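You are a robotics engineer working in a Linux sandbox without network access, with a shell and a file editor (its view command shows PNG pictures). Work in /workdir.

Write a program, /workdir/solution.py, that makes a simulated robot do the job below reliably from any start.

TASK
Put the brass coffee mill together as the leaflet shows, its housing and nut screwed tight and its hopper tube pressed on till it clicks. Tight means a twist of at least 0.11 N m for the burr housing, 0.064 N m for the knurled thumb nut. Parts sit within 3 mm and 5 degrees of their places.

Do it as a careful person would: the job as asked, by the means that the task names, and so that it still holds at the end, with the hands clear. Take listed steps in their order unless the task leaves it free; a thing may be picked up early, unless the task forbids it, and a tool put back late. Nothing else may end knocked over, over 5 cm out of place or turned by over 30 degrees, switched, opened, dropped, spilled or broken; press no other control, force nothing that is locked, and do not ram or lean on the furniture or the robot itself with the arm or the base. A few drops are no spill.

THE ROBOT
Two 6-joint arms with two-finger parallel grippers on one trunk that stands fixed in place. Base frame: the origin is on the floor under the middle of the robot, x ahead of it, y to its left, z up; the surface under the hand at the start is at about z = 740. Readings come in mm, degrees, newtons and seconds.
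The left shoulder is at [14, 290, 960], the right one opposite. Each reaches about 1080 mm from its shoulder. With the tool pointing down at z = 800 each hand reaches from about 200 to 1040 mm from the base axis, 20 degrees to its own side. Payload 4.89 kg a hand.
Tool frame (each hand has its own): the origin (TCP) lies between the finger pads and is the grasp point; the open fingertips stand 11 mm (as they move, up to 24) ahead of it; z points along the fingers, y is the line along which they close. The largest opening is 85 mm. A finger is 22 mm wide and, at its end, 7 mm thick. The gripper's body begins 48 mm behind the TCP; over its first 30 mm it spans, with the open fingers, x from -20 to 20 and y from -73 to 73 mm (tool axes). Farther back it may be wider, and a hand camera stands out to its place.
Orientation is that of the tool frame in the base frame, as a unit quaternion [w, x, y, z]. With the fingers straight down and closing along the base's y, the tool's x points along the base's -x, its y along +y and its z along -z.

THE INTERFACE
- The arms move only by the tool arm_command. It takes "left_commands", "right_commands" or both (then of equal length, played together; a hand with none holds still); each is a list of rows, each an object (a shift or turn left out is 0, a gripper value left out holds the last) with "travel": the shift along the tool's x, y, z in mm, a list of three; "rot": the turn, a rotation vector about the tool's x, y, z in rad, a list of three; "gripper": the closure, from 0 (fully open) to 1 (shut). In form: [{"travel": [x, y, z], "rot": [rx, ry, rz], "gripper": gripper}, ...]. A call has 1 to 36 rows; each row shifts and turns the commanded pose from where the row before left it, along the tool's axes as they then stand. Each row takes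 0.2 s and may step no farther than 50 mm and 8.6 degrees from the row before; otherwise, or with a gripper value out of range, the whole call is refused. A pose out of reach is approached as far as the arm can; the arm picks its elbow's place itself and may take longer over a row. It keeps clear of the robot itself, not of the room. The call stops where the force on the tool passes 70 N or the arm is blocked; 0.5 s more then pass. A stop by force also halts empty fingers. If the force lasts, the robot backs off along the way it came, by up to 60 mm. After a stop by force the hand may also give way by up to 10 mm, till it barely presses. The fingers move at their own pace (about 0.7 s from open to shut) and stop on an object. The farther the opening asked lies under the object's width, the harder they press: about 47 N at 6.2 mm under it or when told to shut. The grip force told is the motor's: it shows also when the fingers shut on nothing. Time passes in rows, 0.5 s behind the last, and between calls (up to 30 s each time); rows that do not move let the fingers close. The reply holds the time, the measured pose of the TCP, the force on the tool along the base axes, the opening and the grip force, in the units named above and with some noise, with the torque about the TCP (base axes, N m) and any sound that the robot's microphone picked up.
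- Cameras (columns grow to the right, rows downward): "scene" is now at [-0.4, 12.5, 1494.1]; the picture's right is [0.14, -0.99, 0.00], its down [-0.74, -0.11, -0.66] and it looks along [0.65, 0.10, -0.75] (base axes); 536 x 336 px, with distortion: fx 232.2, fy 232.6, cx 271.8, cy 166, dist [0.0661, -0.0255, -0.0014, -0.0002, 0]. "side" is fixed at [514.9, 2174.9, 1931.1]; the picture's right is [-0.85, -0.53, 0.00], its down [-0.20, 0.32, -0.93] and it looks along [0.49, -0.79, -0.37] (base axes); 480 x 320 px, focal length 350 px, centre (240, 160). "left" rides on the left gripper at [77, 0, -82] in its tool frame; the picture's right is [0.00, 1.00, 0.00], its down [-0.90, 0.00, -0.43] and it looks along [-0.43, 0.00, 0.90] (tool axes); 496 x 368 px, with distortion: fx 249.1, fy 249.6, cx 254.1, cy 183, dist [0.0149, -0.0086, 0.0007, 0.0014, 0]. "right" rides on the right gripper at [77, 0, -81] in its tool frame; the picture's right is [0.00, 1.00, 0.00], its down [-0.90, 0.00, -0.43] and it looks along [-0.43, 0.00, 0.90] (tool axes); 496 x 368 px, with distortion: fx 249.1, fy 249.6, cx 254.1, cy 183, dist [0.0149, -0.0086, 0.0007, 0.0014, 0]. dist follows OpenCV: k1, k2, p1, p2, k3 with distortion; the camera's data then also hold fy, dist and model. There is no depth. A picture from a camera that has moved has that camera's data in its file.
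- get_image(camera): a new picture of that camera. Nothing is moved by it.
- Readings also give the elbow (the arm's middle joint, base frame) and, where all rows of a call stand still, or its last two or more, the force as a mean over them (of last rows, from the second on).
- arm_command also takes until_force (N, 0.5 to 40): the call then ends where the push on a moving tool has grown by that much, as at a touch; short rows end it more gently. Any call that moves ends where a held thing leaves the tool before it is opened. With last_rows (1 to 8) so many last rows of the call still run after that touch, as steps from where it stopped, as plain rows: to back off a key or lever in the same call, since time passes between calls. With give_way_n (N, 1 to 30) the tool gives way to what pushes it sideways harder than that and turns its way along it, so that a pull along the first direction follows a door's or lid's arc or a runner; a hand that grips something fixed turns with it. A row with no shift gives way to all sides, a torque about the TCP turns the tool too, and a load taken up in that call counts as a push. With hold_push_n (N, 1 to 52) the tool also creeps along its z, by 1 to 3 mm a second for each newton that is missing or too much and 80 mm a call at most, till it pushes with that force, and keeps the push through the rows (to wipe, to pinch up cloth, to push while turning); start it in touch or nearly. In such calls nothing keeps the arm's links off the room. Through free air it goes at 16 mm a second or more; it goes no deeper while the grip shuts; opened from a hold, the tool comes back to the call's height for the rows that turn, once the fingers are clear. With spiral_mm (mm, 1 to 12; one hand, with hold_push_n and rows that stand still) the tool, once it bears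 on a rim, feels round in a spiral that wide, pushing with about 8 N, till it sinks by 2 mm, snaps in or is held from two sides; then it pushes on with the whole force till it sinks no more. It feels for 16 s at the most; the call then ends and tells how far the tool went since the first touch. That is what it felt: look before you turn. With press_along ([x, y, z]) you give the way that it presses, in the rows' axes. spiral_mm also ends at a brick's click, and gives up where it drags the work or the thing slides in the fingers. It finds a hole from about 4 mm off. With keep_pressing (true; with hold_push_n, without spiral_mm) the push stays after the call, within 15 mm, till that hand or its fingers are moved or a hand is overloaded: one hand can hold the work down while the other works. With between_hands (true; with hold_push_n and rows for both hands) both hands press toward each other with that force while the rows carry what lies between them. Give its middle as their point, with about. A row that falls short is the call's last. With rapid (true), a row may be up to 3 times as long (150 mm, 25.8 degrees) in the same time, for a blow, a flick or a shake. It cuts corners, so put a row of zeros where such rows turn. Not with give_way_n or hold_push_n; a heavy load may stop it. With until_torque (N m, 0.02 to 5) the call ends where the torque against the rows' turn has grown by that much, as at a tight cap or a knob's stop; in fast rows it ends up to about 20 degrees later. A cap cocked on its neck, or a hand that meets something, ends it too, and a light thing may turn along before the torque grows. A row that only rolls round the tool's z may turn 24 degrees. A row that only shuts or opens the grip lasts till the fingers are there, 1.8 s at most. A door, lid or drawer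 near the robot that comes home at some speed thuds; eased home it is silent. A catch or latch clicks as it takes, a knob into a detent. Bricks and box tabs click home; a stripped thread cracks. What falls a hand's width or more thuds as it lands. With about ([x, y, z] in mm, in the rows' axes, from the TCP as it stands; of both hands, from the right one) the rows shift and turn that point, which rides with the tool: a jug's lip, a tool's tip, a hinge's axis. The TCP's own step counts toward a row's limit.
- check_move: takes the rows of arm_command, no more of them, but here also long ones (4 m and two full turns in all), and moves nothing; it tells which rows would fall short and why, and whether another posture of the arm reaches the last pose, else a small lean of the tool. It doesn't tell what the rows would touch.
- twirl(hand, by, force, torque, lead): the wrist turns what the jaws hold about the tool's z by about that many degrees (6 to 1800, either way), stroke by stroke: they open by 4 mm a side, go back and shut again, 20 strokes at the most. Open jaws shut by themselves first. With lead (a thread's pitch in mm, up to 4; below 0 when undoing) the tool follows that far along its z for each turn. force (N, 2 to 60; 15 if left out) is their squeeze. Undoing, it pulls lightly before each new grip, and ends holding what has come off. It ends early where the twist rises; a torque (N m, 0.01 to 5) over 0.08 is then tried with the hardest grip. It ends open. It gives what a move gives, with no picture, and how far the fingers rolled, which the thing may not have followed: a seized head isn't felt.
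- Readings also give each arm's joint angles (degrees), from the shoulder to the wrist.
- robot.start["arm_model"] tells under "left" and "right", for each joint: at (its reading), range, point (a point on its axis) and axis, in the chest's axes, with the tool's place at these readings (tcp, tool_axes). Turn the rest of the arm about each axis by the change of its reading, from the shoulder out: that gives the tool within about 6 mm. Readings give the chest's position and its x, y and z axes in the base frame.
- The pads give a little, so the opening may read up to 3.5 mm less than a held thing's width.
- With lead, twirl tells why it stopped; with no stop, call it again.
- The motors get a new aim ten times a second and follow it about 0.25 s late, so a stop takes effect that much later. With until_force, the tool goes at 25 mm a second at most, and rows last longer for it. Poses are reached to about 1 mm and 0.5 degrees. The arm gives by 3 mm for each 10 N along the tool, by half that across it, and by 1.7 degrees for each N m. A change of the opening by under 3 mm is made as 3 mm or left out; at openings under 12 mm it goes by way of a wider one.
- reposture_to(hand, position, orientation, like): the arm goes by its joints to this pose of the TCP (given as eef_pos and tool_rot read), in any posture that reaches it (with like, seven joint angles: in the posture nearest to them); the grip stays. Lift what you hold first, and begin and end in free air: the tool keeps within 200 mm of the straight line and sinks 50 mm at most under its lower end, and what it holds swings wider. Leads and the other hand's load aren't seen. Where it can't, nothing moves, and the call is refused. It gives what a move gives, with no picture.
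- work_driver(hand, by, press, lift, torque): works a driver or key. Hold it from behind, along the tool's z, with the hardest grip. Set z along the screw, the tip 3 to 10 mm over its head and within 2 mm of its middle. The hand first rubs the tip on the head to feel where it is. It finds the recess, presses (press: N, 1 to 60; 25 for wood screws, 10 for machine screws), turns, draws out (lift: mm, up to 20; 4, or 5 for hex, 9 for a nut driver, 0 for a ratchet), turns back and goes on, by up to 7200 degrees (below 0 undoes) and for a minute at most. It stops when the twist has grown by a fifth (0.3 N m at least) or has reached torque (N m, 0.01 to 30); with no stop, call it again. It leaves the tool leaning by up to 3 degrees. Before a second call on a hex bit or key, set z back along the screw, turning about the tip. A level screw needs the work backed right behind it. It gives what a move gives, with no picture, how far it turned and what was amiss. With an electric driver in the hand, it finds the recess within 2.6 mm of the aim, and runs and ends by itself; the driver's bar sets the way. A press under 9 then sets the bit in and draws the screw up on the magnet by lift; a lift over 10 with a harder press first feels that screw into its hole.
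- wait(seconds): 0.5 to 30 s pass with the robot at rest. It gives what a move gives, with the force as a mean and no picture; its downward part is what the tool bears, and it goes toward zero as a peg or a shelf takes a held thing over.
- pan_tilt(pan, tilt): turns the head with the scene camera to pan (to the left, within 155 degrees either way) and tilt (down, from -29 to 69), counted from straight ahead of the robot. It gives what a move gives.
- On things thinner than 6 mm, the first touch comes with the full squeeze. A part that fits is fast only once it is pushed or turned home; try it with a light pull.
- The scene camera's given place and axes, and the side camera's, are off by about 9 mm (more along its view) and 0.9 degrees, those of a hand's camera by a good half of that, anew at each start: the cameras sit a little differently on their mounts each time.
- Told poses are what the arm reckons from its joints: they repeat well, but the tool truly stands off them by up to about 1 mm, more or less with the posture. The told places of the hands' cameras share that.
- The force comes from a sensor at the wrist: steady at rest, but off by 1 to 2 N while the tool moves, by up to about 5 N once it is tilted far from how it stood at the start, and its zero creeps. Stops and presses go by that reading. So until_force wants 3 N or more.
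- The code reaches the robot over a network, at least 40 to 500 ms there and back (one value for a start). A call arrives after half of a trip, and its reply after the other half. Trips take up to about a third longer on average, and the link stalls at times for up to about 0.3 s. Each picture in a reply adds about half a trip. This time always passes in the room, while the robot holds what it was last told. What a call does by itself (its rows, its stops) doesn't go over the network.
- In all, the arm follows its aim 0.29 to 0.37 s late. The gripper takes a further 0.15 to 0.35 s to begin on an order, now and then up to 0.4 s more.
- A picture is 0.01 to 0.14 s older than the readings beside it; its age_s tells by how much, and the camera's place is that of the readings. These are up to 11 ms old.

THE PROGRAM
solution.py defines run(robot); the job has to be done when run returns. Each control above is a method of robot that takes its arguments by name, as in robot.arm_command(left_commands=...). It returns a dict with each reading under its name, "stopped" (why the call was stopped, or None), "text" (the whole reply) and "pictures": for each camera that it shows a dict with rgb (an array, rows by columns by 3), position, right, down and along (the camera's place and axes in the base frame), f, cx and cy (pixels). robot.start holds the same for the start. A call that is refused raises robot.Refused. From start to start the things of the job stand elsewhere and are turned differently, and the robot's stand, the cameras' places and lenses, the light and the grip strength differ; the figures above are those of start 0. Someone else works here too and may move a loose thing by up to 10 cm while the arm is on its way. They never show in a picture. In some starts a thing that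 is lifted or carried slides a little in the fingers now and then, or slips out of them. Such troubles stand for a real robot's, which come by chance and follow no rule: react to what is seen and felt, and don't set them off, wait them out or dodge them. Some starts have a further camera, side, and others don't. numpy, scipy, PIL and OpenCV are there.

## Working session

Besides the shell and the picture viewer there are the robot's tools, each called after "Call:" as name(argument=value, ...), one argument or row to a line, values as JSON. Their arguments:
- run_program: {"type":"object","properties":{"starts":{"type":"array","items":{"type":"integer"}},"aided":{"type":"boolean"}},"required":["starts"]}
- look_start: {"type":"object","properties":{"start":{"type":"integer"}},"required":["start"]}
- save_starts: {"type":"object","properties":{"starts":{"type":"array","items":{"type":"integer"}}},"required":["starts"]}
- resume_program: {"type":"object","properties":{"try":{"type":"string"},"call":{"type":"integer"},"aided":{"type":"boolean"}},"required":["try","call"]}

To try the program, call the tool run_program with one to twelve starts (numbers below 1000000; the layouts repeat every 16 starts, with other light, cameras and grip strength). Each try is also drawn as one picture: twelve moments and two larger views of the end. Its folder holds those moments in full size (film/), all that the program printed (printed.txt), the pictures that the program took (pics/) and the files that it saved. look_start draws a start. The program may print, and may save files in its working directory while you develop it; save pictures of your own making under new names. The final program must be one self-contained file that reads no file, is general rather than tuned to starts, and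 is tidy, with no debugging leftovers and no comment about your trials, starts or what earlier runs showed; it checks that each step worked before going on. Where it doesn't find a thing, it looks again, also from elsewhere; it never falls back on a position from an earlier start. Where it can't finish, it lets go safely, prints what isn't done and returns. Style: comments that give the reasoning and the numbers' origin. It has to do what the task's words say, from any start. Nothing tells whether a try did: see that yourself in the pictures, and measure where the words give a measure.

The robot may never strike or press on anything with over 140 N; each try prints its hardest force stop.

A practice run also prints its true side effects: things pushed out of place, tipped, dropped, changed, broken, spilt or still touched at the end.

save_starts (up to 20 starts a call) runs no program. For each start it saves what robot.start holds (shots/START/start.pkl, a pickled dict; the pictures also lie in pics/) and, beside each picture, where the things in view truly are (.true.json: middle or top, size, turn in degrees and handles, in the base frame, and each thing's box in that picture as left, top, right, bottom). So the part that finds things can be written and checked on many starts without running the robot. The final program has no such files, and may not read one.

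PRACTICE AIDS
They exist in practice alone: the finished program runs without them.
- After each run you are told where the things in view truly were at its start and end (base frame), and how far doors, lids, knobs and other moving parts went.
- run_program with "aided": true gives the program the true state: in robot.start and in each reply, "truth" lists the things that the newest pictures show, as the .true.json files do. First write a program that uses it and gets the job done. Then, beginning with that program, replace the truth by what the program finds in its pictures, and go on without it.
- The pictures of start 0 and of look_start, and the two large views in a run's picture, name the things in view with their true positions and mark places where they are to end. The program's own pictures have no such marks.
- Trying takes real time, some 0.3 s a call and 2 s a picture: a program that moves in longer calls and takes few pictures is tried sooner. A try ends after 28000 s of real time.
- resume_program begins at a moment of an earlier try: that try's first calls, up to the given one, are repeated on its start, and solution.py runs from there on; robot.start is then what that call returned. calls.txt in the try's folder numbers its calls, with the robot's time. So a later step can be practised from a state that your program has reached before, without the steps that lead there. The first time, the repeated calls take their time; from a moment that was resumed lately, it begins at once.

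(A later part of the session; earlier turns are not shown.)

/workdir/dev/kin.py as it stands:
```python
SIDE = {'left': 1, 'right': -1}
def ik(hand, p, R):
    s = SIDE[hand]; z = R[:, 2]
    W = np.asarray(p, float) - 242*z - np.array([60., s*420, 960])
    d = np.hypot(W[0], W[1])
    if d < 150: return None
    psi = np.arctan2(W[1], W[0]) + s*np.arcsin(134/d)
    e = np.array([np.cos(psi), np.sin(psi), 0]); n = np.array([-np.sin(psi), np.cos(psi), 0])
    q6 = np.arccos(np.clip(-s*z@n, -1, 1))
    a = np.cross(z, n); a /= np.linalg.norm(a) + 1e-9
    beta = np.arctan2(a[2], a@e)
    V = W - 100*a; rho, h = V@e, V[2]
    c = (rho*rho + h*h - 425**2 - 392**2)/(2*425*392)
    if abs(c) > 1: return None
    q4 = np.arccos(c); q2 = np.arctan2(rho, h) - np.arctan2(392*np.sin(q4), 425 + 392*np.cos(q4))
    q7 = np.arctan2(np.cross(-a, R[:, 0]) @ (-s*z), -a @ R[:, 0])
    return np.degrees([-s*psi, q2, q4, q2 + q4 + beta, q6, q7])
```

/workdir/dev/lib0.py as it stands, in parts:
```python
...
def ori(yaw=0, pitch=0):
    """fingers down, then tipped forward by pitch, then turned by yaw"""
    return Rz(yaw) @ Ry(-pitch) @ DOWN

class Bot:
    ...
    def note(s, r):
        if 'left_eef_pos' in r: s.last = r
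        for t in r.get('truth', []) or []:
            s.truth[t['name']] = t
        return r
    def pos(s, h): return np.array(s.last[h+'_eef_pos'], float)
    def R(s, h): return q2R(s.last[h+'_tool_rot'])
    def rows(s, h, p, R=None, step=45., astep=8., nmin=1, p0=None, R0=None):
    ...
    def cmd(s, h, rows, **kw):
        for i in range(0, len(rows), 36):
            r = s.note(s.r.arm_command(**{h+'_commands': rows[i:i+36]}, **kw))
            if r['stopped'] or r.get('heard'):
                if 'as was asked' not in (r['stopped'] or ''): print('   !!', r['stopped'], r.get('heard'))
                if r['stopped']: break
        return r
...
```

View /tmp/m.png

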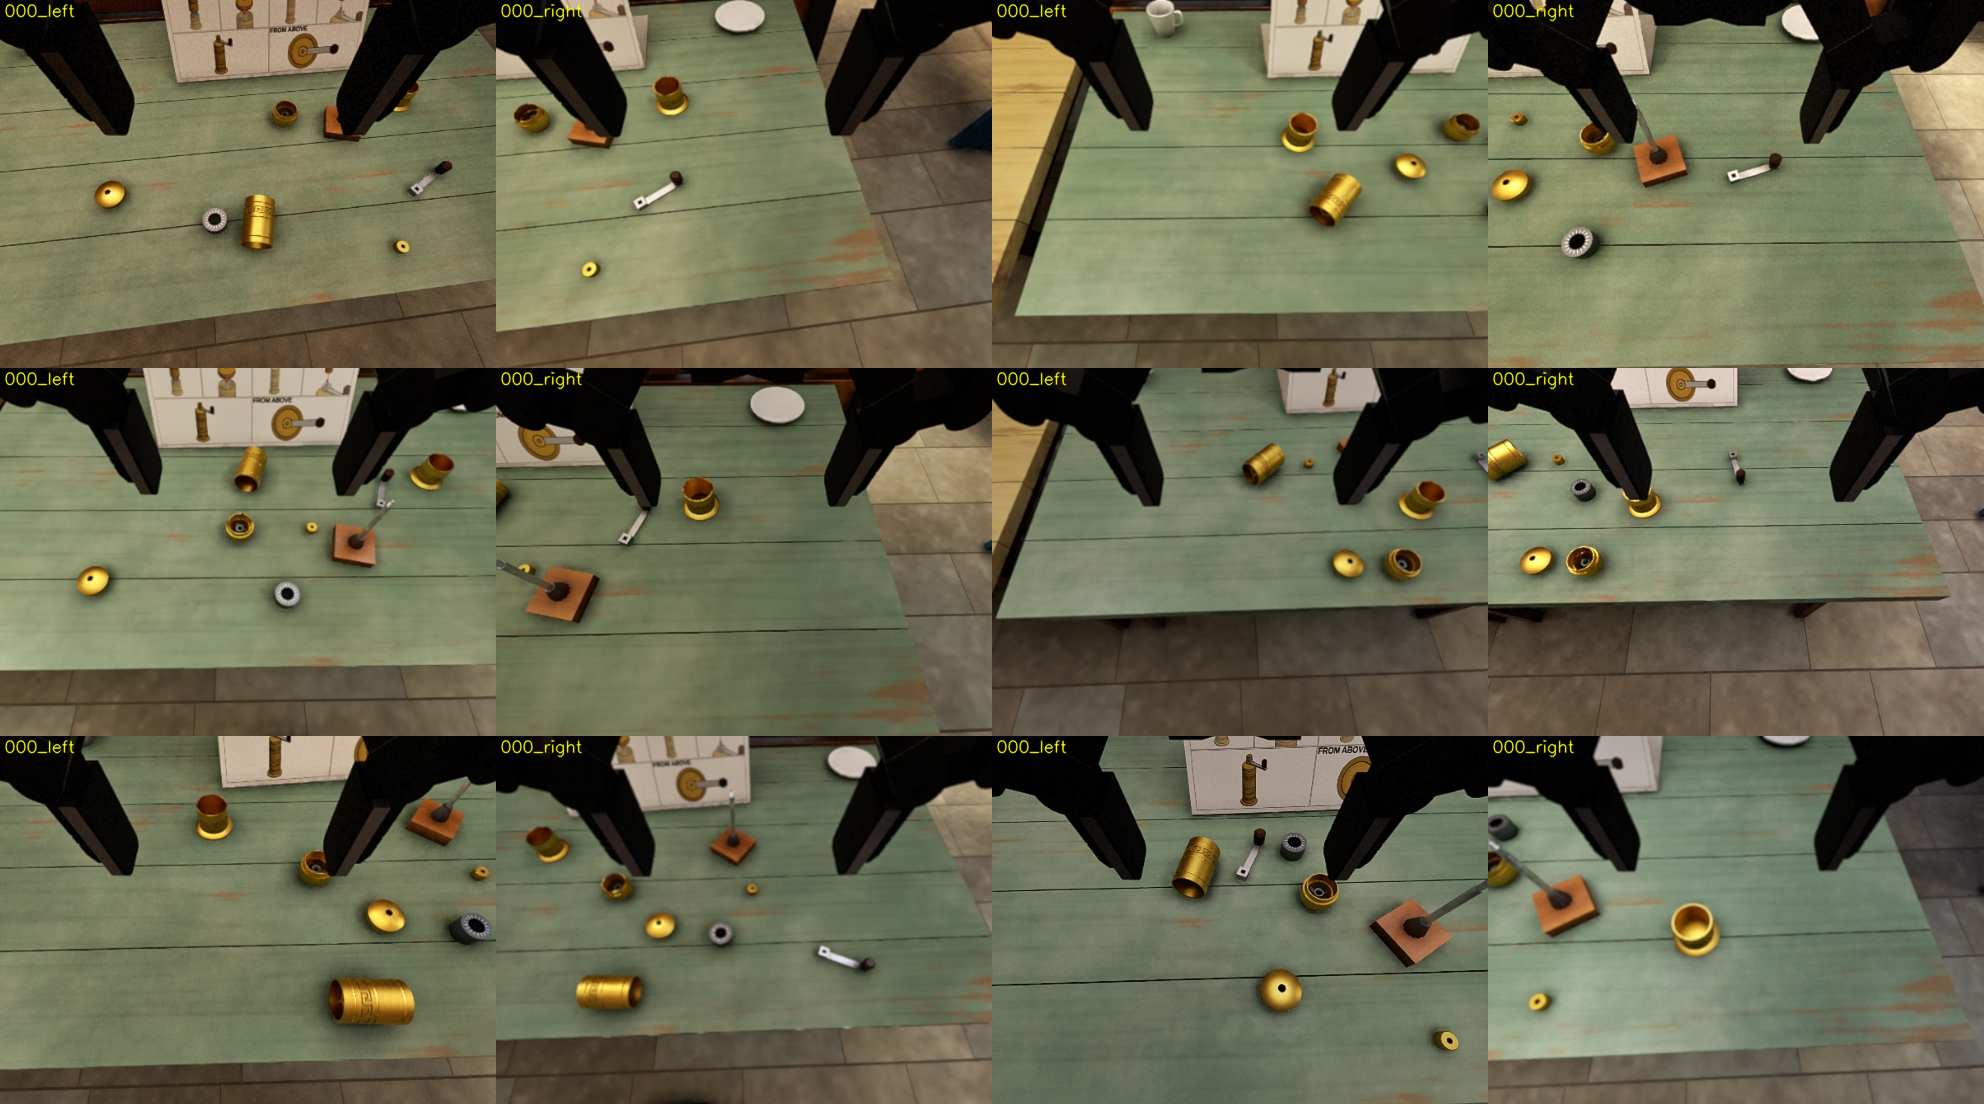

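View /tmp/m2.png

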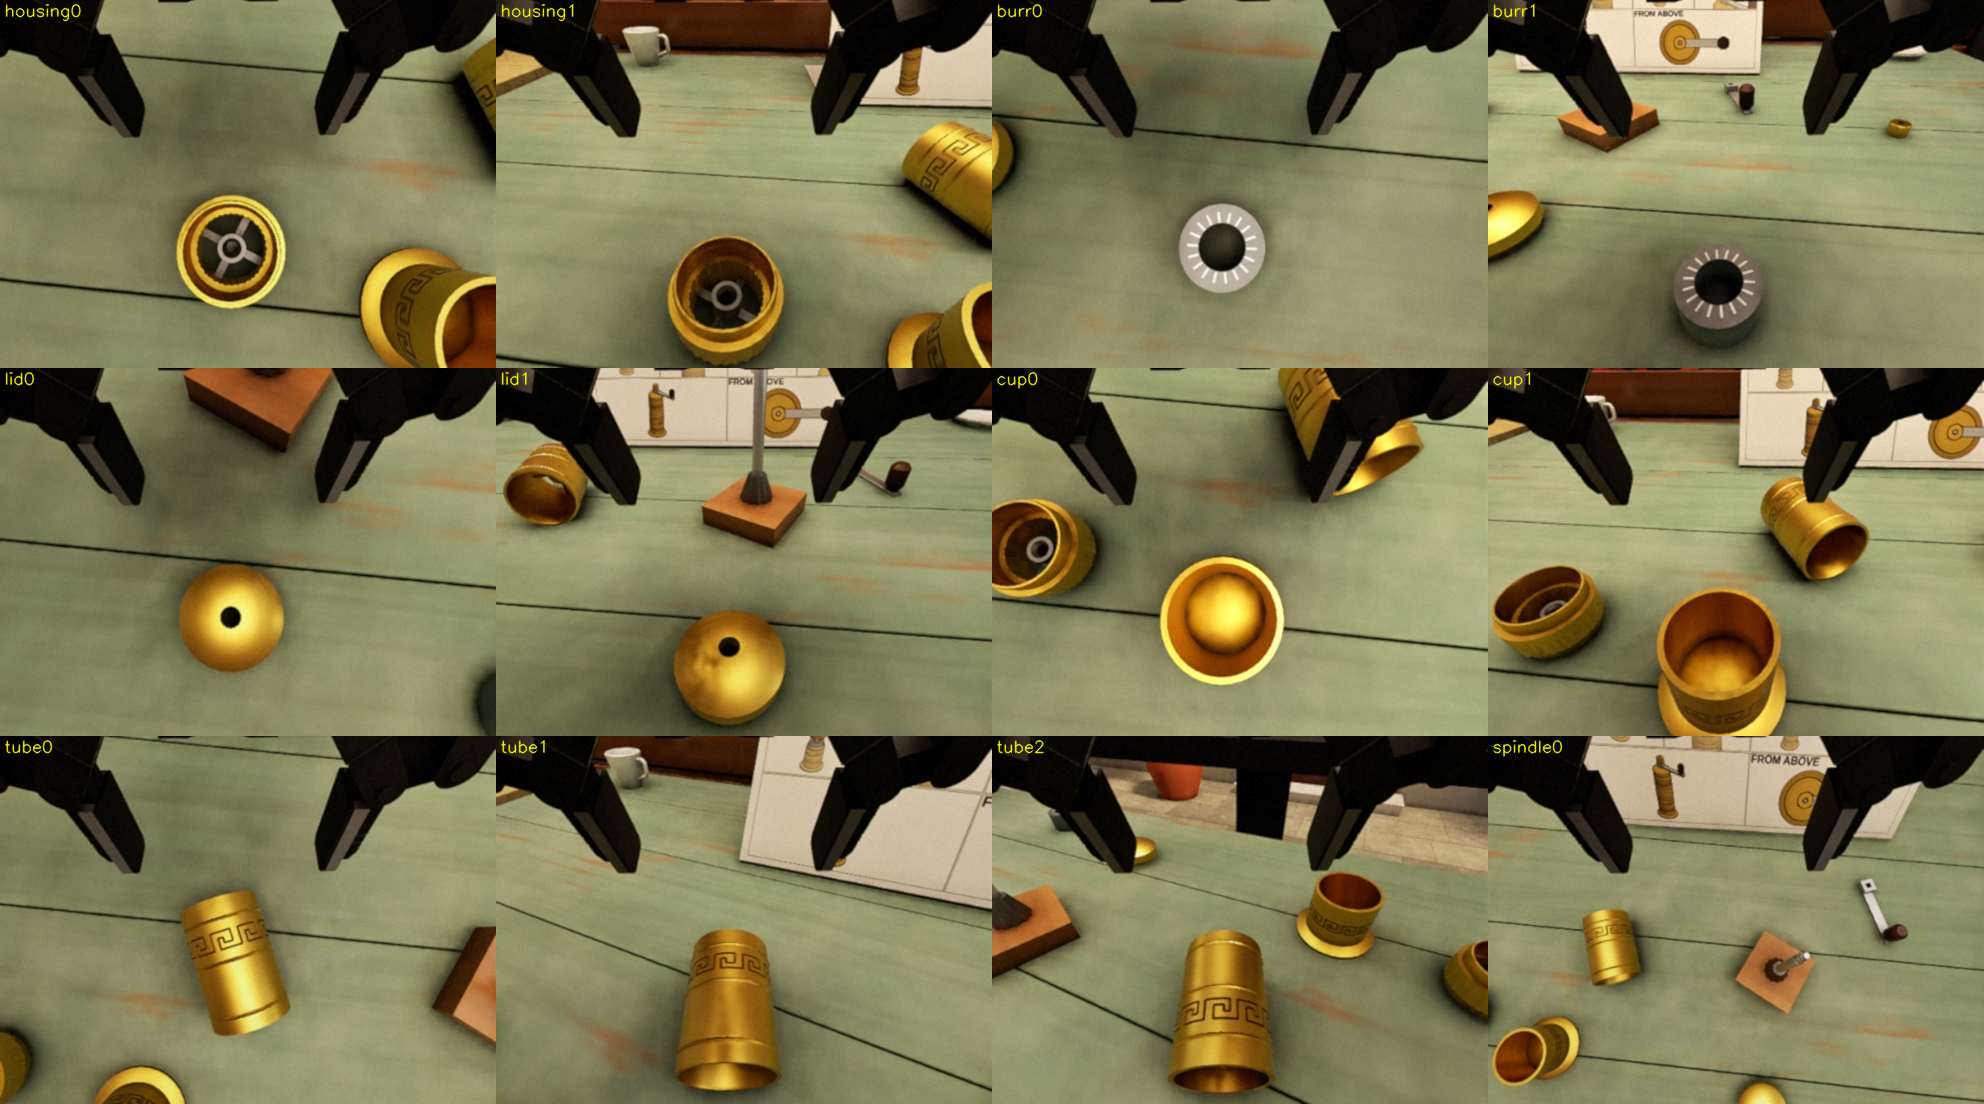

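```bash
cd /workdir
cat > dev/e6.py <<'E'
def run(robot):
    b = Bot(robot); h='left'
    rng=np.random.default_rng(1)
    P=b.pos(h); R=b.R(h)
    def mv(p,Rn=None,step=45.,**kw):
        nonlocal P,R
        Rn=R if Rn is None else Rn
        t0=b.last['t']
        b.cmd(h,b.rows(h,p,Rn,step,8.,1,P,R),**kw); P=np.array(p,float); R=Rn
        return np.round(b.pos(h)-P,2), np.round(np.degrees(Rot.from_matrix(b.R(h)@R.T).as_rotvec()),2), round(b.last['t']-t0,2)
    for Rn in (ori(0,0), ori(100,-38)):
        print('go',*mv([620,50,1000],Rn))
        for step,kw in ((1.,{}),(2.,{}),(3.,{}),(6.,{}),(3.,{'until_force':5}),(6.,{'until_force':5})):
            for k in range(3):
                d=np.r_[rng.uniform(-1,1,2),6]
                a=mv(P+d); c=mv(P-[0,0,6],step=step,**kw)
                print(step,kw,'up',*a,'down',*c)
        b.note(robot.wait(seconds=1)); print('wait',b.pos(h)-P)
    print(b.last['text'])
    print(repr(b.last['left_eef_pos']), repr(b.last['left_tool_rot']))
E
cat dev/lib0.py dev/kin.py dev/e6.py > solution.py; python3 -c "
import json,glob,pickle
S={}
for s in range(16):
    for f in glob.glob(f'shots/{s}/pics/*.true.json'):
        d=json.load(open(f))
        for t in (d if isinstance(d,list) else d.get('things',d.get('truth'))):
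            S.setdefault(t['name'],set()).add((tuple(t['size']),tuple(t['foot_top_z'])))
    st=pickle.load(open(f'shots/{s}/start.pkl','rb'))
    p=st['pictures']['left']; print(s,p['f'],p['fy'],p['cx'],p['cy'],p['dist'],p['rgb'].shape, st['chest position'])
for k,v in S.items(): print(k,v)
"
```

```text
0 249.1 249.6 254.1 183.0 [ 0.0149 -0.0086  0.0007  0.0014  0.    ] (368, 496, 3) [0.0, -0.2, 960.2]
1 249.1 249.6 254.1 183.0 [ 0.0149 -0.0086  0.0007  0.0014  0.    ] (368, 496, 3) [-0.1, -0.0, 960.0]
2 249.1 249.6 254.1 183.0 [ 0.0149 -0.0086  0.0007  0.0014  0.    ] (368, 496, 3) [-0.1, 0.0, 960.2]
3 249.1 249.6 254.1 183.0 [ 0.0149 -0.0086  0.0007  0.0014  0.    ] (368, 496, 3) [0.1, -0.0, 960.0]
4 249.1 249.6 254.1 183.0 [ 0.0149 -0.0086  0.0007  0.0014  0.    ] (368, 496, 3) [0.1, -0.0, 960.0]
5 249.1 249.6 254.1 183.0 [ 0.0149 -0.0086  0.0007  0.0014  0.    ] (368, 496, 3) [0.1, 0.1, 959.8]
6 249.1 249.6 254.1 183.0 [ 0.0149 -0.0086  0.0007  0.0014  0.    ] (368, 496, 3) [0.0, -0.0, 960.0]
7 249.1 249.6 254.1 183.0 [ 0.0149 -0.0086  0.0007  0.0014  0.    ] (368, 496, 3) [0.0, 0.0, 960.0]
8 249.1 249.6 254.1 183.0 [ 0.0149 -0.0086  0.0007  0.0014  0.    ] (368, 496, 3) [-0.1, 0.0, 960.0]
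9 249.1 249.6 254.1 183.0 [ 0.0149 -0.0086  0.0007  0.0014  0.    ] (368, 496, 3) [-0.1, 0.1, 959.9]
10 249.1 249.6 254.1 183.0 [ 0.0149 -0.0086  0.0007  0.0014  0.    ] (368, 496, 3) [0.2, 0.1, 959.9]
11 249.1 249.6 254.1 183.0 [ 0.0149 -0.0086  0.0007  0.0014  0.    ] (368, 496, 3) [0.1, -0.2, 959.9]
12 249.1 249.6 254.1 183.0 [ 0.0149 -0.0086  0.0007  0.0014  0.    ] (368, 496, 3) [0.0, 0.1, 960.1]
13 249.1 249.6 254.1 183.0 [ 0.0149 -0.0086  0.0007  0.0014  0.    ] (368, 496, 3) [-0.1, 0.0, 960.0]
14 249.1 249.6 254.1 183.0 [ 0.0149 -0.0086  0.0007  0.0014  0.    ] (368, 496, 3) [-0.0, 0.1, 960.0]
15 249.1 249.6 254.1 183.0 [ 0.0149 -0.0086  0.0007  0.0014  0.    ] (368, 496, 3) [0.1, 0.2, 960.1]
mill cup {((66.0, 66.0, 45.0), (740.0, 785.0))}
burr spindle {((29.0, 29.0, 136.0), (745.0, 881.0))}
ring burr {((40.0, 40.0, 24.0), (740.0, 764.0))}
domed lid {((51.0, 51.0, 21.0), (740.0, 761.0))}
mill crank {((86.0, 19.0, 32.0), (740.0, 772.0))}
burr housing {((51.0, 51.0, 33.0), (740.0, 773.0))}
hopper tube {((51.0, 51.0, 75.0), (740.0, 791.0))}
knurled thumb nut {((20.0, 19.0, 13.0), (740.0, 753.0))}
spindle block {((70.0, 70.0, 19.0), (740.0, 759.0))}
leaflet {((420.0, 193.0, 265.0), (740.0, 1005.0))}
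```

Call:
run_program(
  starts=[0,1,2,3],
  aided=true,
)

```text
start 0: the program ran to its end; ended at 100 s after 76 calls; force stops 0; side effects: none; picture: runs/021_start0/film.png
truly, at the start (base frame, mm): mill cup middle [888.0, -241.0, 762.0], turned 6.0 degrees; burr spindle middle [818.0, -107.0, 813.0], turned -99.0 degrees; ring burr middle [609.0, 146.0, 752.0], turned -84.0 degrees; domed lid middle [659.0, 332.0, 750.0], turned 157.0 degrees; mill crank middle [688.0, -244.0, 756.0], turned -55.0 degrees; burr housing middle [836.0, 10.0, 756.0], turned -113.0 degrees; hopper tube middle [602.0, 74.0, 765.0], turned -7.0 degrees; knurled thumb nut middle [565.0, -159.0, 746.0], turned -163.0 degrees
truly, at the end (base frame, mm): mill cup middle [888.0, -241.0, 762.0], turned 6.0 degrees; burr spindle middle [818.0, -107.0, 813.0], turned -99.0 degrees; ring burr middle [609.0, 146.0, 752.0], turned -84.0 degrees; domed lid middle [659.0, 332.0, 750.0], turned 157.0 degrees; mill crank middle [688.0, -244.0, 756.0], turned -55.0 degrees; burr housing middle [836.0, 10.0, 756.0], turned -113.0 degrees; hopper tube middle [602.0, 74.0, 765.0], turned -7.0 degrees; knurled thumb nut middle [565.0, -159.0, 746.0], turned -163.0 degrees; spindle block middle [818.0, -107.0, 749.0], turned -99.0 degrees
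2 -0.14  0.09] 1.2 down [ 0.63  0.29 -0.1 ] [-0.12 -0.14  0.09] 1.5
2.0 {} up [-0.05 -0.23 -0.1 ] [-0.12 -0.14  0.09] 1.0 down [-0.15  0.07  0.1 ] [-0.12 -0.14  0.09] 1.6
2.0 {} up [-0.17 -0.53 -0.7 ] [-0.12 -0.14  0.09] 1.1 down [-0.17 -0.53 -0.1 ] [-0.12 -0.14  0.09] 1.6
3.0 {} up [ 0.54 -0.07 -0.4 ] [-0.12 -0.14  0.09] 1.2 down [ 0.24 -0.37  0.4 ] [-0.12 -0.14  0.09] 1.3
3.0 {} up [ 0.17 -0.75 -0.7 ] [-0.12 -0.14  0.09] 1.0 down [ 0.07 -0.75  0.  ] [-0.12 -0.14  0.09] 1.3
3.0 {} up [ 0.49 -0.35 -0.2 ] [-0.12 -0.14  0.09] 1.2 down [ 0.19 -0.55  0.  ] [-0.12 -0.14  0.09] 1.3
6.0 {} up [ 0.2  -0.61  0.  ] [-0.12 -0.14  0.09] 1.1 down [ 0.2  -0.81  0.2 ] [-0.12 -0.14  0.09] 1.1
6.0 {} up [ 0.69 -0.34  0.  ] [-0.12 -0.14  0.09] 1.1 down [ 0.49 -0.54 -0.4 ] [-0.12 -0.14  0.09] 1.2
6.0 {} up [ 0.14 -0.68 -0.2 ] [-0.12 -0.14  0.09] 1.1 down [-0.06 -0.38  0.  ] [-0.12 -0.14  0.09] 1.1
3.0 {'until_force': 5} up [ 0.79 -0.79 -0.3 ] [-0.12 -0.14  0.09] 1.1 down [ 0.79 -0.89  0.2 ] [-0.12 -0.14  0.09] 1.3
3.0 {'until_force': 5} up [ 0.4  -1.23 -0.4 ] [-0.12 -0.14  0.09] 1.1 down [ 0.3  -1.13  0.4 ] [-0.12 -0.14  0.09] 1.3
3.0 {'until_force': 5} up [ 0.53 -0.6   0.1 ] [-0.12 -0.14  0.09] 1.1 down [ 0.23 -0.7  -0.1 ] [-0.12 -0.14  0.09] 1.3
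6.0 {'until_force': 5} up [ 0.2  -1.08 -0.5 ] [-0.12 -0.14  0.09] 1.0 down [-0.   -1.18 -0.2 ] [-0.12 -0.14  0.09] 1.2
6.0 {'until_force': 5} up [ 0.59 -0.8  -0.3 ] [-0.12 -0.14  0.09] 1.0 down [ 0.49 -1.   -0.1 ] [-0.12 -0.14  0.09] 1.1
6.0 {'until_force': 5} up [ 0.39 -0.97 -0.1 ] [-0.12 -0.14  0.09] 1.1 down [ 0.19 -1.27  0.1 ] [-0.12 -0.14  0.09] 1.2
wait [ 0.18796424 -1.26824511  0.2       ]
t: 99.6
left_eef_pos: [620.1, 50.5, 1000.2]
left_tool_rot: [0.209, 0.724, -0.607, 0.251]
left_wrist_force: [0.7, -1.9, -0.8]
left_mean force: [0.78, -1.61, -0.91]
left_torque: [0.15, 0.03, 0.01]
left_grip_width: 85.2
left_gripper_force: 0.1
left_joint angles: [9.2, 17.6, 0.0, 103.1, 135.3, 54.4, 114.0]
left_elbow: [185.0, 392.9, 1365.0]
right_eef_pos: [588.1, -367.6, 1055.8]
right_tool_rot: [0.0, 0.001, 1.0, 0.0]
right_wrist_force: [0.4, -0.2, 0.0]
right_mean force: [0.34, -0.16, -0.03]
right_torque: [0.03, 0.07, -0.01]
right_grip_width: 85.2
right_gripper_force: 0.1
right_joint angles: [-9.0, 4.2, 0.0, 98.5, 102.7, 89.9, -8.9]
right_elbow: [91.9, -418.0, 1384.0]
chest position: [0.0, -0.2, 960.2]
chest axes: [[1.0, 0.0, 0.0], [0.0, 1.0, 0.0], [0.0, 0.0, 1.0]]
head pan, tilt: [8.3, 48.8]
[620.1, 50.5, 1000.2] [0.209, 0.724, -0.607, 0.251]

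start 1: the program ran to its end; ended at 97 s after 76 calls; force stops 0; side effects: none; picture: runs/021_start1/film.png
truly, at the start (base frame, mm): mill cup middle [830.0, 261.0, 762.0], turned 178.0 degrees; burr spindle middle [807.0, -154.0, 813.0], turned -70.0 degrees; ring burr middle [672.0, -62.0, 752.0], turned 77.0 degrees; domed lid middle [762.0, 68.0, 750.0], turned 72.0 degrees; mill crank middle [789.0, -306.0, 756.0], turned -71.0 degrees; burr housing middle [843.0, -50.0, 756.0], turned -63.0 degrees; hopper tube middle [690.0, 222.0, 765.0], turned 138.0 degrees; knurled thumb nut middle [891.0, 104.0, 746.0], turned -115.0 degrees; spindle block middle [807.0, -154.0, 749.0], turned -70.0 degrees
truly, at the end (base frame, mm): mill cup middle [830.0, 261.0, 762.0], turned 178.0 degrees; burr spindle middle [807.0, -154.0, 813.0], turned -70.0 degrees; ring burr middle [672.0, -62.0, 752.0], turned 77.0 degrees; domed lid middle [762.0, 68.0, 750.0], turned 72.0 degrees; mill crank middle [789.0, -306.0, 756.0], turned -71.0 degrees; burr housing middle [843.0, -50.0, 756.0], turned -63.0 degrees; hopper tube middle [690.0, 222.0, 765.0], turned 138.0 degrees; knurled thumb nut middle [891.0, 104.0, 746.0], turned -115.0 degrees; spindle block middle [807.0, -154.0, 749.0], turned -70.0 degrees
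-0.11 -0.19 -0.06] 1.0 down [ 0.03 -0.91  0.1 ] [-0.02 -0.08 -0.02] 1.5
2.0 {} up [-0.05 -1.33 -0.4 ] [-0.11 -0.19 -0.06] 1.0 down [-0.15 -1.23 -0.4 ] [-0.02 -0.08 -0.02] 1.4
2.0 {} up [-0.27 -0.63 -0.1 ] [-0.09 -0.17  0.01] 1.1 down [-0.17 -0.83  0.  ] [-0.02 -0.08 -0.02] 1.4
3.0 {} up [-0.36 -1.37  0.1 ] [-0.11 -0.19 -0.06] 1.1 down [-0.16 -1.37 -0.2 ] [-0.1  -0.01 -0.05] 1.2
3.0 {} up [-0.53 -0.95 -0.3 ] [-0.11 -0.19 -0.06] 1.1 down [-0.13 -1.95 -0.4 ] [-0.02 -0.08 -0.02] 1.2
3.0 {} up [ 0.79 -1.35 -0.4 ] [-0.11 -0.19 -0.06] 1.0 down [ 0.69 -1.35  0.  ] [-0.02 -0.08 -0.02] 1.3
6.0 {} up [-0.1  -1.41 -0.1 ] [-0.11 -0.19 -0.06] 1.0 down [-0.1  -1.71 -0.6 ] [-0.09 -0.17  0.01] 1.1
6.0 {} up [ 0.49 -1.34 -0.3 ] [-0.11 -0.19 -0.06] 1.0 down [ 0.49 -1.34 -0.4 ] [-0.1  -0.01 -0.05] 1.0
6.0 {} up [-0.46 -1.38 -0.1 ] [-0.09 -0.17  0.01] 1.1 down [-0.46 -1.48  0.  ] [-0.1  -0.01 -0.05] 1.0
3.0 {'until_force': 5} up [ 0.19 -1.49 -0.5 ] [-0.11 -0.19 -0.06] 1.0 down [ 0.19 -1.49  0.2 ] [-0.02 -0.08 -0.02] 1.3
3.0 {'until_force': 5} up [-0.4  -1.93  0.  ] [-0.11 -0.19 -0.06] 1.0 down [-0.5  -1.83 -0.2 ] [-0.02 -0.08 -0.02] 1.3
3.0 {'until_force': 5} up [-0.07 -1.6  -0.1 ] [-0.09 -0.17  0.01] 1.0 down [-0.07 -1.4  -0.5 ] [-0.02 -0.08 -0.02] 1.2
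6.0 {'until_force': 5} up [ 0.4  -1.78 -0.4 ] [-0.11 -0.19 -0.06] 1.1 down [ 0.6  -1.88 -0.1 ] [-0.02 -0.08 -0.02] 1.1
6.0 {'until_force': 5} up [-0.21 -1.7   0.2 ] [-0.11 -0.19 -0.06] 1.0 down [-0.21 -2.    0.5 ] [-0.02 -0.08 -0.02] 1.1
6.0 {'until_force': 5} up [ 0.59 -1.87  0.  ] [-0.09 -0.17  0.01] 1.0 down [ 0.69 -1.77  0.  ] [-0.02 -0.08 -0.02] 1.1
wait [ 0.68796424 -1.76824511  0.1       ]
t: 97.4
left_eef_pos: [620.6, 50.0, 1000.1]
left_tool_rot: [0.209, 0.724, -0.608, 0.251]
left_wrist_force: [-0.4, 0.1, 0.3]
left_mean force: [-0.3, 0.2, 0.17]
left_torque: [0.04, -0.03, 0.03]
left_grip_width: 85.1
left_gripper_force: 0.2
left_joint angles: [9.3, 17.7, 0.0, 102.9, 135.2, 54.4, 113.9]
left_elbow: [185.9, 391.9, 1364.9]
right_eef_pos: [678.1, -259.4, 1006.6]
right_tool_rot: [0.0, 0.0, 1.0, 0.0]
right_wrist_force: [-0.1, -0.2, 0.0]
right_mean force: [-0.11, -0.1, -0.01]
right_torque: [0.01, 0.0, 0.02]
right_grip_width: 85.1
right_gripper_force: 0.0
right_joint angles: [2.5, 20.4, 0.0, 85.9, 106.3, 90.0, 2.4]
right_elbow: [208.1, -407.0, 1358.0]
chest position: [-0.1, -0.0, 960.0]
chest axes: [[1.0, 0.0, 0.0], [0.0, 1.0, 0.0], [0.0, 0.0, 1.0]]
head pan, tilt: [-4.1, 44.0]
[620.6, 50.0, 1000.1] [0.209, 0.724, -0.608, 0.251]

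start 2: the program ran to its end; ended at 109 s after 76 calls; force stops 0; side effects: none; picture: runs/021_start2/film.png
truly, at the start (base frame, mm): mill cup middle [852.0, -196.0, 762.0], turned -36.0 degrees; burr spindle middle [684.0, -5.0, 813.0], turned -101.0 degrees; ring burr middle [588.0, 124.0, 752.0], turned 45.0 degrees; domed lid middle [613.0, 450.0, 750.0], turned -66.0 degrees; mill crank middle [810.0, -89.0, 756.0], turned -20.0 degrees; burr housing middle [715.0, 203.0, 756.0], turned 108.0 degrees; hopper tube middle [848.0, 181.0, 765.0], turned -15.0 degrees; knurled thumb nut middle [721.0, 67.0, 746.0], turned -47.0 degrees; spindle block middle [684.0, -5.0, 749.0], turned -101.0 degrees
truly, at the end (base frame, mm): mill cup middle [852.0, -196.0, 762.0], turned -36.0 degrees; burr spindle middle [684.0, -5.0, 813.0], turned -101.0 degrees; ring burr middle [588.0, 124.0, 752.0], turned 45.0 degrees; domed lid middle [613.0, 450.0, 750.0], turned -66.0 degrees; mill crank middle [810.0, -89.0, 756.0], turned -20.0 degrees; burr housing middle [715.0, 203.0, 756.0], turned 108.0 degrees; hopper tube middle [848.0, 181.0, 765.0], turned -15.0 degrees; knurled thumb nut middle [721.0, 67.0, 746.0], turned -47.0 degrees; spindle block middle [684.0, -5.0, 749.0], turned -101.0 degrees
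] [ 0.13  0.21 -0.2 ] 1.3 down [ 0.03 -1.01  0.8 ] [ 0.13  0.21 -0.2 ] 1.6
2.0 {} up [ 0.15 -0.73  0.6 ] [ 0.13  0.21 -0.2 ] 1.2 down [ 0.45 -0.93  0.6 ] [ 0.13  0.21 -0.2 ] 1.7
2.0 {} up [-0.07 -0.43  0.3 ] [ 0.13  0.21 -0.2 ] 1.2 down [-0.07 -0.43  0.6 ] [ 0.13  0.21 -0.2 ] 1.6
3.0 {} up [-0.36 -1.17  0.7 ] [ 0.13  0.21 -0.2 ] 1.2 down [-0.06 -1.27  0.7 ] [ 0.13  0.21 -0.2 ] 1.5
3.0 {} up [ 0.17 -0.45  0.5 ] [ 0.13  0.21 -0.2 ] 1.3 down [ 0.47 -0.65  1.1 ] [ 0.13  0.21 -0.2 ] 1.5
3.0 {} up [ 0.09 -1.25  0.4 ] [ 0.13  0.21 -0.2 ] 1.2 down [ 0.59 -1.25  0.3 ] [ 0.13  0.21 -0.2 ] 1.4
6.0 {} up [-0.1  -1.21  0.3 ] [ 0.13  0.21 -0.2 ] 1.3 down [ 0.   -1.31  0.6 ] [ 0.06  0.13 -0.18] 1.2
6.0 {} up [ 0.09 -0.74  0.4 ] [ 0.13  0.21 -0.2 ] 1.3 down [ 0.49 -0.74  0.8 ] [ 0.06  0.13 -0.18] 1.2
6.0 {} up [ 0.24 -0.68  0.5 ] [ 0.13  0.21 -0.2 ] 1.3 down [ 0.44 -0.48  0.6 ] [ 0.06  0.13 -0.18] 1.2
3.0 {'until_force': 5} up [-0.11 -0.79  0.5 ] [ 0.13  0.21 -0.2 ] 1.2 down [ 0.19 -0.79  0.9 ] [ 0.13  0.21 -0.2 ] 1.4
3.0 {'until_force': 5} up [-0.3  -1.33  0.6 ] [ 0.13  0.21 -0.2 ] 1.2 down [ 0.   -1.13  0.5 ] [ 0.13  0.21 -0.2 ] 1.6
3.0 {'until_force': 5} up [ 0.13 -0.6   0.4 ] [ 0.13  0.21 -0.2 ] 1.2 down [ 0.43 -1.7   0.8 ] [ 0.13  0.21 -0.2 ] 1.4
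6.0 {'until_force': 5} up [-0.3  -0.98  0.8 ] [ 0.13  0.21 -0.2 ] 1.3 down [-0.   -1.18  0.9 ] [ 0.06  0.13 -0.18] 1.3
6.0 {'until_force': 5} up [-0.01 -0.9   1.2 ] [ 0.13  0.21 -0.2 ] 1.2 down [ 0.29 -0.9   1.2 ] [ 0.06  0.13 -0.18] 1.2
6.0 {'until_force': 5} up [-0.51 -1.07  0.8 ] [ 0.13  0.21 -0.2 ] 1.2 down [-0.01 -1.07  0.7 ] [ 0.06  0.13 -0.18] 1.4
wait [-0.11203576 -1.06824511  0.7       ]
t: 109.3
left_eef_pos: [619.8, 50.7, 1000.7]
left_tool_rot: [0.21, 0.724, -0.609, 0.247]
left_wrist_force: [0.8, -1.7, 2.5]
left_mean force: [0.63, -2.02, 2.31]
left_torque: [0.41, 0.11, -0.06]
left_grip_width: 85.1
left_gripper_force: 0.2
left_joint angles: [9.2, 17.6, 0.0, 102.8, 134.4, 54.5, 113.6]
left_elbow: [185.0, 393.1, 1365.0]
right_eef_pos: [661.0, -264.7, 1021.3]
right_tool_rot: [0.001, 0.0, 1.0, 0.0]
right_wrist_force: [0.2, 0.1, 0.1]
right_mean force: [0.13, -0.21, 0.03]
right_torque: [0.0, 0.03, 0.0]
right_grip_width: 85.1
right_gripper_force: 0.0
right_joint angles: [2.0, 17.4, 0.0, 87.7, 105.2, 90.0, 2.0]
right_elbow: [187.0, -409.0, 1365.9]
chest position: [-0.1, 0.0, 960.2]
chest axes: [[1.0, 0.0, 0.0], [0.0, 1.0, 0.0], [0.0, 0.0, 1.0]]
head pan, tilt: [6.7, 44.9]
[619.8, 50.7, 1000.7] [0.21, 0.724, -0.609, 0.247]

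start 3: the program ran to its end; ended at 93 s after 76 calls; force stops 0; side effects: none; picture: runs/021_start3/film.png
truly, at the start (base frame, mm): mill cup middle [815.0, -75.0, 762.0], turned 157.0 degrees; burr spindle middle [957.0, 9.0, 813.0], turned -69.0 degrees; ring burr middle [838.0, 46.0, 752.0], turned 167.0 degrees; domed lid middle [686.0, 90.0, 750.0], turned -143.0 degrees; mill crank middle [905.0, -259.0, 756.0], turned -167.0 degrees; burr housing middle [682.0, 1.0, 756.0], turned 145.0 degrees; hopper tube middle [903.0, 228.0, 765.0], turned 134.0 degrees; knurled thumb nut middle [924.0, 125.0, 746.0], turned 69.0 degrees
truly, at the end (base frame, mm): mill cup middle [815.0, -75.0, 762.0], turned 157.0 degrees; burr spindle middle [957.0, 9.0, 813.0], turned -69.0 degrees; ring burr middle [838.0, 46.0, 752.0], turned 167.0 degrees; domed lid middle [686.0, 90.0, 750.0], turned -143.0 degrees; mill crank middle [905.0, -259.0, 756.0], turned -167.0 degrees; burr housing middle [682.0, 1.0, 756.0], turned 145.0 degrees; hopper tube middle [903.0, 228.0, 765.0], turned 134.0 degrees; knurled thumb nut middle [924.0, 125.0, 746.0], turned 69.0 degrees; spindle block middle [957.0, 9.0, 749.0], turned -69.0 degrees
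 -0.   -0.04] 1.0 down [-0.37 -0.61  0.1 ] [ 0.05 -0.   -0.04] 1.5
2.0 {} up [-0.05 -0.43 -0.5 ] [ 0.05 -0.   -0.04] 1.1 down [-0.05 -0.73  0.  ] [ 0.05 -0.   -0.04] 1.4
2.0 {} up [-0.07 -0.73 -0.2 ] [ 0.05 -0.   -0.04] 1.0 down [ 0.13 -0.63 -0.1 ] [ 0.05 -0.   -0.04] 1.4
3.0 {} up [ 0.04 -0.07  0.  ] [ 0.05 -0.   -0.04] 1.0 down [-0.06 -0.27  0.1 ] [ 0.05 -0.   -0.04] 1.2
3.0 {} up [-0.43 -0.95  0.  ] [ 0.05 -0.   -0.04] 1.0 down [ 0.27 -1.05 -0.1 ] [ 0.05 -0.   -0.04] 1.3
3.0 {} up [-0.21 -0.35  0.4 ] [ 0.05 -0.   -0.04] 1.0 down [ 0.09 -0.65  0.2 ] [ 0.05 -0.   -0.04] 1.2
6.0 {} up [ 0.6  -0.61 -0.3 ] [ 0.05 -0.   -0.04] 1.0 down [ 0.4  -0.81 -0.6 ] [ 0.05 -0.   -0.04] 1.0
6.0 {} up [-0.31 -0.54 -0.4 ] [ 0.05 -0.   -0.04] 1.0 down [-0.21 -0.64 -0.1 ] [ 0.05 -0.   -0.04] 1.0
6.0 {} up [-0.06 -0.58  0.  ] [ 0.05 -0.   -0.04] 1.0 down [ 0.04 -0.48  0.  ] [ 0.05 -0.   -0.04] 1.1
3.0 {'until_force': 5} up [ 0.19 -0.59 -0.4 ] [ 0.05 -0.   -0.04] 1.0 down [ 0.29 -0.59 -0.2 ] [ 0.05 -0.   -0.04] 1.2
3.0 {'until_force': 5} up [-0.2  -0.93  0.1 ] [ 0.05 -0.   -0.04] 1.0 down [ 0.1  -1.13  0.1 ] [ 0.05 -0.   -0.04] 1.3
3.0 {'until_force': 5} up [ 0.03 -0.8   0.2 ] [ 0.05 -0.   -0.04] 1.0 down [ 0.13 -0.7  -0.1 ] [ 0.05 -0.   -0.04] 1.2
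6.0 {'until_force': 5} up [-0.2  -0.78 -0.3 ] [ 0.05 -0.   -0.04] 1.0 down [-0.1  -1.18 -0.2 ] [ 0.05 -0.   -0.04] 1.0
6.0 {'until_force': 5} up [ 0.39 -0.7   0.2 ] [ 0.05 -0.   -0.04] 1.0 down [ 0.49 -0.9   0.  ] [ 0.05 -0.   -0.04] 1.1
6.0 {'until_force': 5} up [ 0.09 -0.87  0.1 ] [ 0.05 -0.   -0.04] 1.0 down [ 0.39 -1.07 -0.3 ] [ 0.05 -0.   -0.04] 1.1
wait [ 0.28796424 -0.96824511 -0.2       ]
t: 93.3
left_eef_pos: [620.2, 50.8, 999.8]
left_tool_rot: [0.209, 0.724, -0.608, 0.249]
left_wrist_force: [0.5, -1.1, -1.2]
left_mean force: [0.72, -1.03, -1.16]
left_torque: [0.03, 0.03, -0.05]
left_grip_width: 85.1
left_gripper_force: 0.1
left_joint angles: [9.2, 17.6, 0.0, 102.9, 134.9, 54.5, 113.8]
left_elbow: [185.9, 392.0, 1364.9]
right_eef_pos: [595.4, -253.3, 1071.7]
right_tool_rot: [0.001, 0.0, 1.0, 0.0]
right_wrist_force: [-0.7, -0.3, -0.4]
right_mean force: [-0.44, -0.03, -0.42]
right_torque: [0.05, -0.1, 0.03]
right_grip_width: 85.1
right_gripper_force: 0.0
right_joint angles: [3.5, 7.8, 0.0, 92.1, 100.0, 90.0, 3.5]
right_elbow: [118.2, -409.9, 1380.9]
chest position: [0.1, -0.0, 960.0]
chest axes: [[1.0, 0.0, 0.0], [0.0, 1.0, 0.0], [0.0, 0.0, 1.0]]
head pan, tilt: [-4.4, 43.6]
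[620.2, 50.8, 999.8] [0.209, 0.724, -0.608, 0.249]
```

```bash
cd /workdir; cat runs/021_start0/printed.txt | head -50
```

```text
go [0.  0.3 0.1] [ 0.23  0.23 -0.11] 1.4
1.0 {} up [-0.22  0.3  -0.1 ] [ 0.    0.   -0.11] 1.1 down [-0.22  0.2  -0.6 ] [ 0.    0.   -0.11] 2.1
1.0 {} up [0.29 0.4  0.2 ] [ 0.    0.   -0.11] 1.1 down [ 0.09  0.3  -0.1 ] [ 0.    0.   -0.11] 2.0
1.0 {} up [ 0.56  0.46 -0.2 ] [ 0.    0.   -0.11] 1.1 down [ 0.36  0.46 -0.5 ] [ 0.    0.   -0.11] 2.1
2.0 {} up [-0.29 -0.56  0.  ] [ 0.    0.   -0.11] 1.1 down [ 0.11 -0.56  0.2 ] [ 0.    0.   -0.11] 1.5
2.0 {} up [-0.49  0.48  0.  ] [ 0.    0.   -0.11] 1.1 down [-0.29  0.68  0.1 ] [ 0.    0.   -0.11] 1.5
2.0 {} up [ 0.3   0.61 -0.1 ] [ 0.    0.   -0.11] 1.1 down [0.1  0.41 0.  ] [ 0.    0.   -0.11] 1.5
3.0 {} up [ 0.34 -0.07  0.  ] [ 0.    0.   -0.11] 1.1 down [ 0.34 -0.27 -0.1 ] [ 0.    0.   -0.11] 1.3
3.0 {} up [-0.26 -0.08  0.4 ] [ 0.    0.   -0.11] 1.1 down [ 0.84 -0.08 -0.4 ] [ 0.    0.   -0.11] 1.3
3.0 {} up [ 0.17 -0.08  0.1 ] [ 0.    0.   -0.11] 1.1 down [ 0.27  0.12 -0.3 ] [ 0.    0.   -0.11] 1.3
6.0 {} up [-0.34  0.39 -0.2 ] [ 0.    0.   -0.11] 1.1 down [-0.44  0.29 -0.1 ] [ 0.    0.   -0.11] 1.1
6.0 {} up [ 0.16 -0.17 -0.2 ] [ 0.    0.   -0.11] 1.2 down [ 0.36 -0.17 -0.6 ] [ 0.    0.   -0.11] 1.1
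6.0 {} up [-0.01 -0.03  0.  ] [ 0.    0.   -0.11] 1.1 down [-0.01 -0.23  0.  ] [ 0.    0.   -0.11] 1.1
3.0 {'until_force': 5} up [0.07 0.42 0.  ] [ 0.    0.   -0.11] 1.0 down [0.07 0.52 0.  ] [ 0.    0.   -0.11] 1.4
3.0 {'until_force': 5} up [0.19 0.06 0.3 ] [ 0.    0.   -0.11] 1.1 down [-0.21 -0.04 -0.4 ] [ 0.    0.   -0.11] 1.3
3.0 {'until_force': 5} up [0.46 0.13 0.2 ] [ 0.    0.   -0.11] 1.2 down [ 0.36  0.03 -0.2 ] [ 0.    0.   -0.11] 1.3
6.0 {'until_force': 5} up [ 0.43  0.29 -0.5 ] [ 0.    0.   -0.11] 1.1 down [ 0.23  0.49 -0.2 ] [ 0.    0.   -0.11] 1.1
6.0 {'until_force': 5} up [-0.12 -0.16 -0.3 ] [ 0.    0.   -0.11] 1.1 down [-0.12 -0.16 -0.1 ] [ 0.    0.   -0.11] 1.2
6.0 {'until_force': 5} up [ 0.56  0.31 -0.3 ] [ 0.    0.   -0.11] 1.2 down [ 0.56  0.21 -0.2 ] [ 0.    0.   -0.11] 1.1
wait [0.45860218 0.20541396 0.        ]
go [ 0.4  0.4 -0.1] [-0.16 -0.25  0.03] 3.8
1.0 {} up [-0.08  0.34 -0.4 ] [-0.12 -0.14  0.09] 1.2 down [-0.18  0.44  0.1 ] [-0.12 -0.14  0.09] 2.1
1.0 {} up [ 0.2  -0.18 -0.4 ] [-0.12 -0.14  0.09] 1.1 down [ 0.3  -0.08 -0.1 ] [-0.12 -0.14  0.09] 2.1
1.0 {} up [-0.18 -0.19 -0.4 ] [-0.12 -0.14  0.09] 1.1 down [-0.18 -0.39  0.1 ] [-0.12 -0.14  0.09] 2.1
2.0 {} up [-0.17  0.19 -0.5 ] [-0.12 -0.14  0.09] 1.2 down [ 0.63  0.29 -0.1 ] [-0.12 -0.14  0.09] 1.5
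2.0 {} up [-0.05 -0.23 -0.1 ] [-0.12 -0.14  0.09] 1.0 down [-0.15  0.07  0.1 ] [-0.12 -0.14  0.09] 1.6
2.0 {} up [-0.17 -0.53 -0.7 ] [-0.12 -0.14  0.09] 1.1 down [-0.17 -0.53 -0.1 ] [-0.12 -0.14  0.09] 1.6
3.0 {} up [ 0.54 -0.07 -0.4 ] [-0.12 -0.14  0.09] 1.2 down [ 0.24 -0.37  0.4 ] [-0.12 -0.14  0.09] 1.3
3.0 {} up [ 0.17 -0.75 -0.7 ] [-0.12 -0.14  0.09] 1.0 down [ 0.07 -0.75  0.  ] [-0.12 -0.14  0.09] 1.3
3.0 {} up [ 0.49 -0.35 -0.2 ] [-0.12 -0.14  0.09] 1.2 down [ 0.19 -0.55  0.  ] [-0.12 -0.14  0.09] 1.3
6.0 {} up [ 0.2  -0.61  0.  ] [-0.12 -0.14  0.09] 1.1 down [ 0.2  -0.81  0.2 ] [-0.12 -0.14  0.09] 1.1
6.0 {} up [ 0.69 -0.34  0.  ] [-0.12 -0.14  0.09] 1.1 down [ 0.49 -0.54 -0.4 ] [-0.12 -0.14  0.09] 1.2
6.0 {} up [ 0.14 -0.68 -0.2 ] [-0.12 -0.14  0.09] 1.1 down [-0.06 -0.38  0.  ] [-0.12 -0.14  0.09] 1.1
3.0 {'until_force': 5} up [ 0.79 -0.79 -0.3 ] [-0.12 -0.14  0.09] 1.1 down [ 0.79 -0.89  0.2 ] [-0.12 -0.14  0.09] 1.3
3.0 {'until_force': 5} up [ 0.4  -1.23 -0.4 ] [-0.12 -0.14  0.09] 1.1 down [ 0.3  -1.13  0.4 ] [-0.12 -0.14  0.09] 1.3
3.0 {'until_force': 5} up [ 0.53 -0.6   0.1 ] [-0.12 -0.14  0.09] 1.1 down [ 0.23 -0.7  -0.1 ] [-0.12 -0.14  0.09] 1.3
6.0 {'until_force': 5} up [ 0.2  -1.08 -0.5 ] [-0.12 -0.14  0.09] 1.0 down [-0.   -1.18 -0.2 ] [-0.12 -0.14  0.09] 1.2
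6.0 {'until_force': 5} up [ 0.59 -0.8  -0.3 ] [-0.12 -0.14  0.09] 1.0 down [ 0.49 -1.   -0.1 ] [-0.12 -0.14  0.09] 1.1
6.0 {'until_force': 5} up [ 0.39 -0.97 -0.1 ] [-0.12 -0.14  0.09] 1.1 down [ 0.19 -1.27  0.1 ] [-0.12 -0.14  0.09] 1.2
wait [ 0.18796424 -1.26824511  0.2       ]
t: 99.6
left_eef_pos: [620.1, 50.5, 1000.2]
left_tool_rot: [0.209, 0.724, -0.607, 0.251]
left_wrist_force: [0.7, -1.9, -0.8]
left_mean force: [0.78, -1.61, -0.91]
left_torque: [0.15, 0.03, 0.01]
left_grip_width: 85.2
left_gripper_force: 0.1
left_joint angles: [9.2, 17.6, 0.0, 103.1, 135.3, 54.4, 114.0]
left_elbow: [185.0, 392.9, 1365.0]
```

```bash
cd /workdir; cat > dev/e6.py <<'E'
def run(robot):
    b = Bot(robot); h='left'; f=open('log.txt','w')
    rng=np.random.default_rng(1)
    P=b.pos(h); R=b.R(h)
    def mv(p,Rn=None,step=45.,**kw):
        nonlocal P,R
        Rn=R if Rn is None else Rn
        b.cmd(h,b.rows(h,p,Rn,step,8.,1,P,R),**kw); P=np.array(p,float); R=Rn
    def path(ps):
        nonlocal P
        rows=[]
        for p in ps: rows+=b.rows(h,p,R,45,8.,1,P,R); P=np.array(p,float)
        b.cmd(h,rows)
    O=np.array([620,50,1000.]); rad=np.array([560,-370,0.]); rad/=np.linalg.norm(rad); tan=np.cross([0,0,1],rad); up=np.array([0,0,1.])
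    M=np.array([tan,rad,up])
    for Rn in (ori(100,-38),):
        mv(O,Rn)
        for i in range(3):
            out=[]
            for s in list(np.arange(1,9)*.4)+list(3.2-np.arange(1,17)*.4)+[0]:
                mv(O+s*M[i]); out.append(f'{s:.1f}:{(M@(b.pos(h)-O))[i]:.1f}')
            print(i,' '.join(out),file=f)
        for k in range(6):
            T=O+rng.uniform(-3,3,3)
            path([T+a*(tan+rad*.7+up*.5) for a in (4,-3.2,2.4,-1.8,1.3,-.9,.5,0)]); print('dither',np.round(M@(b.pos(h)-T),2),file=f)
        for k in range(6):
            T=O+rng.uniform(-3,3,3)
            path([T+a*(tan+rad*.7+up*.5) for a in (5,5,2,0)]); print('oneway',np.round(M@(b.pos(h)-T),2),end=' ',file=f)
            b.note(robot.wait(seconds=2)); print(np.round(M@(b.pos(h)-T),2),file=f)
    f.close()
E
cat dev/lib0.py dev/kin.py dev/e6.py > solution.py
```

```text
(no output)
```

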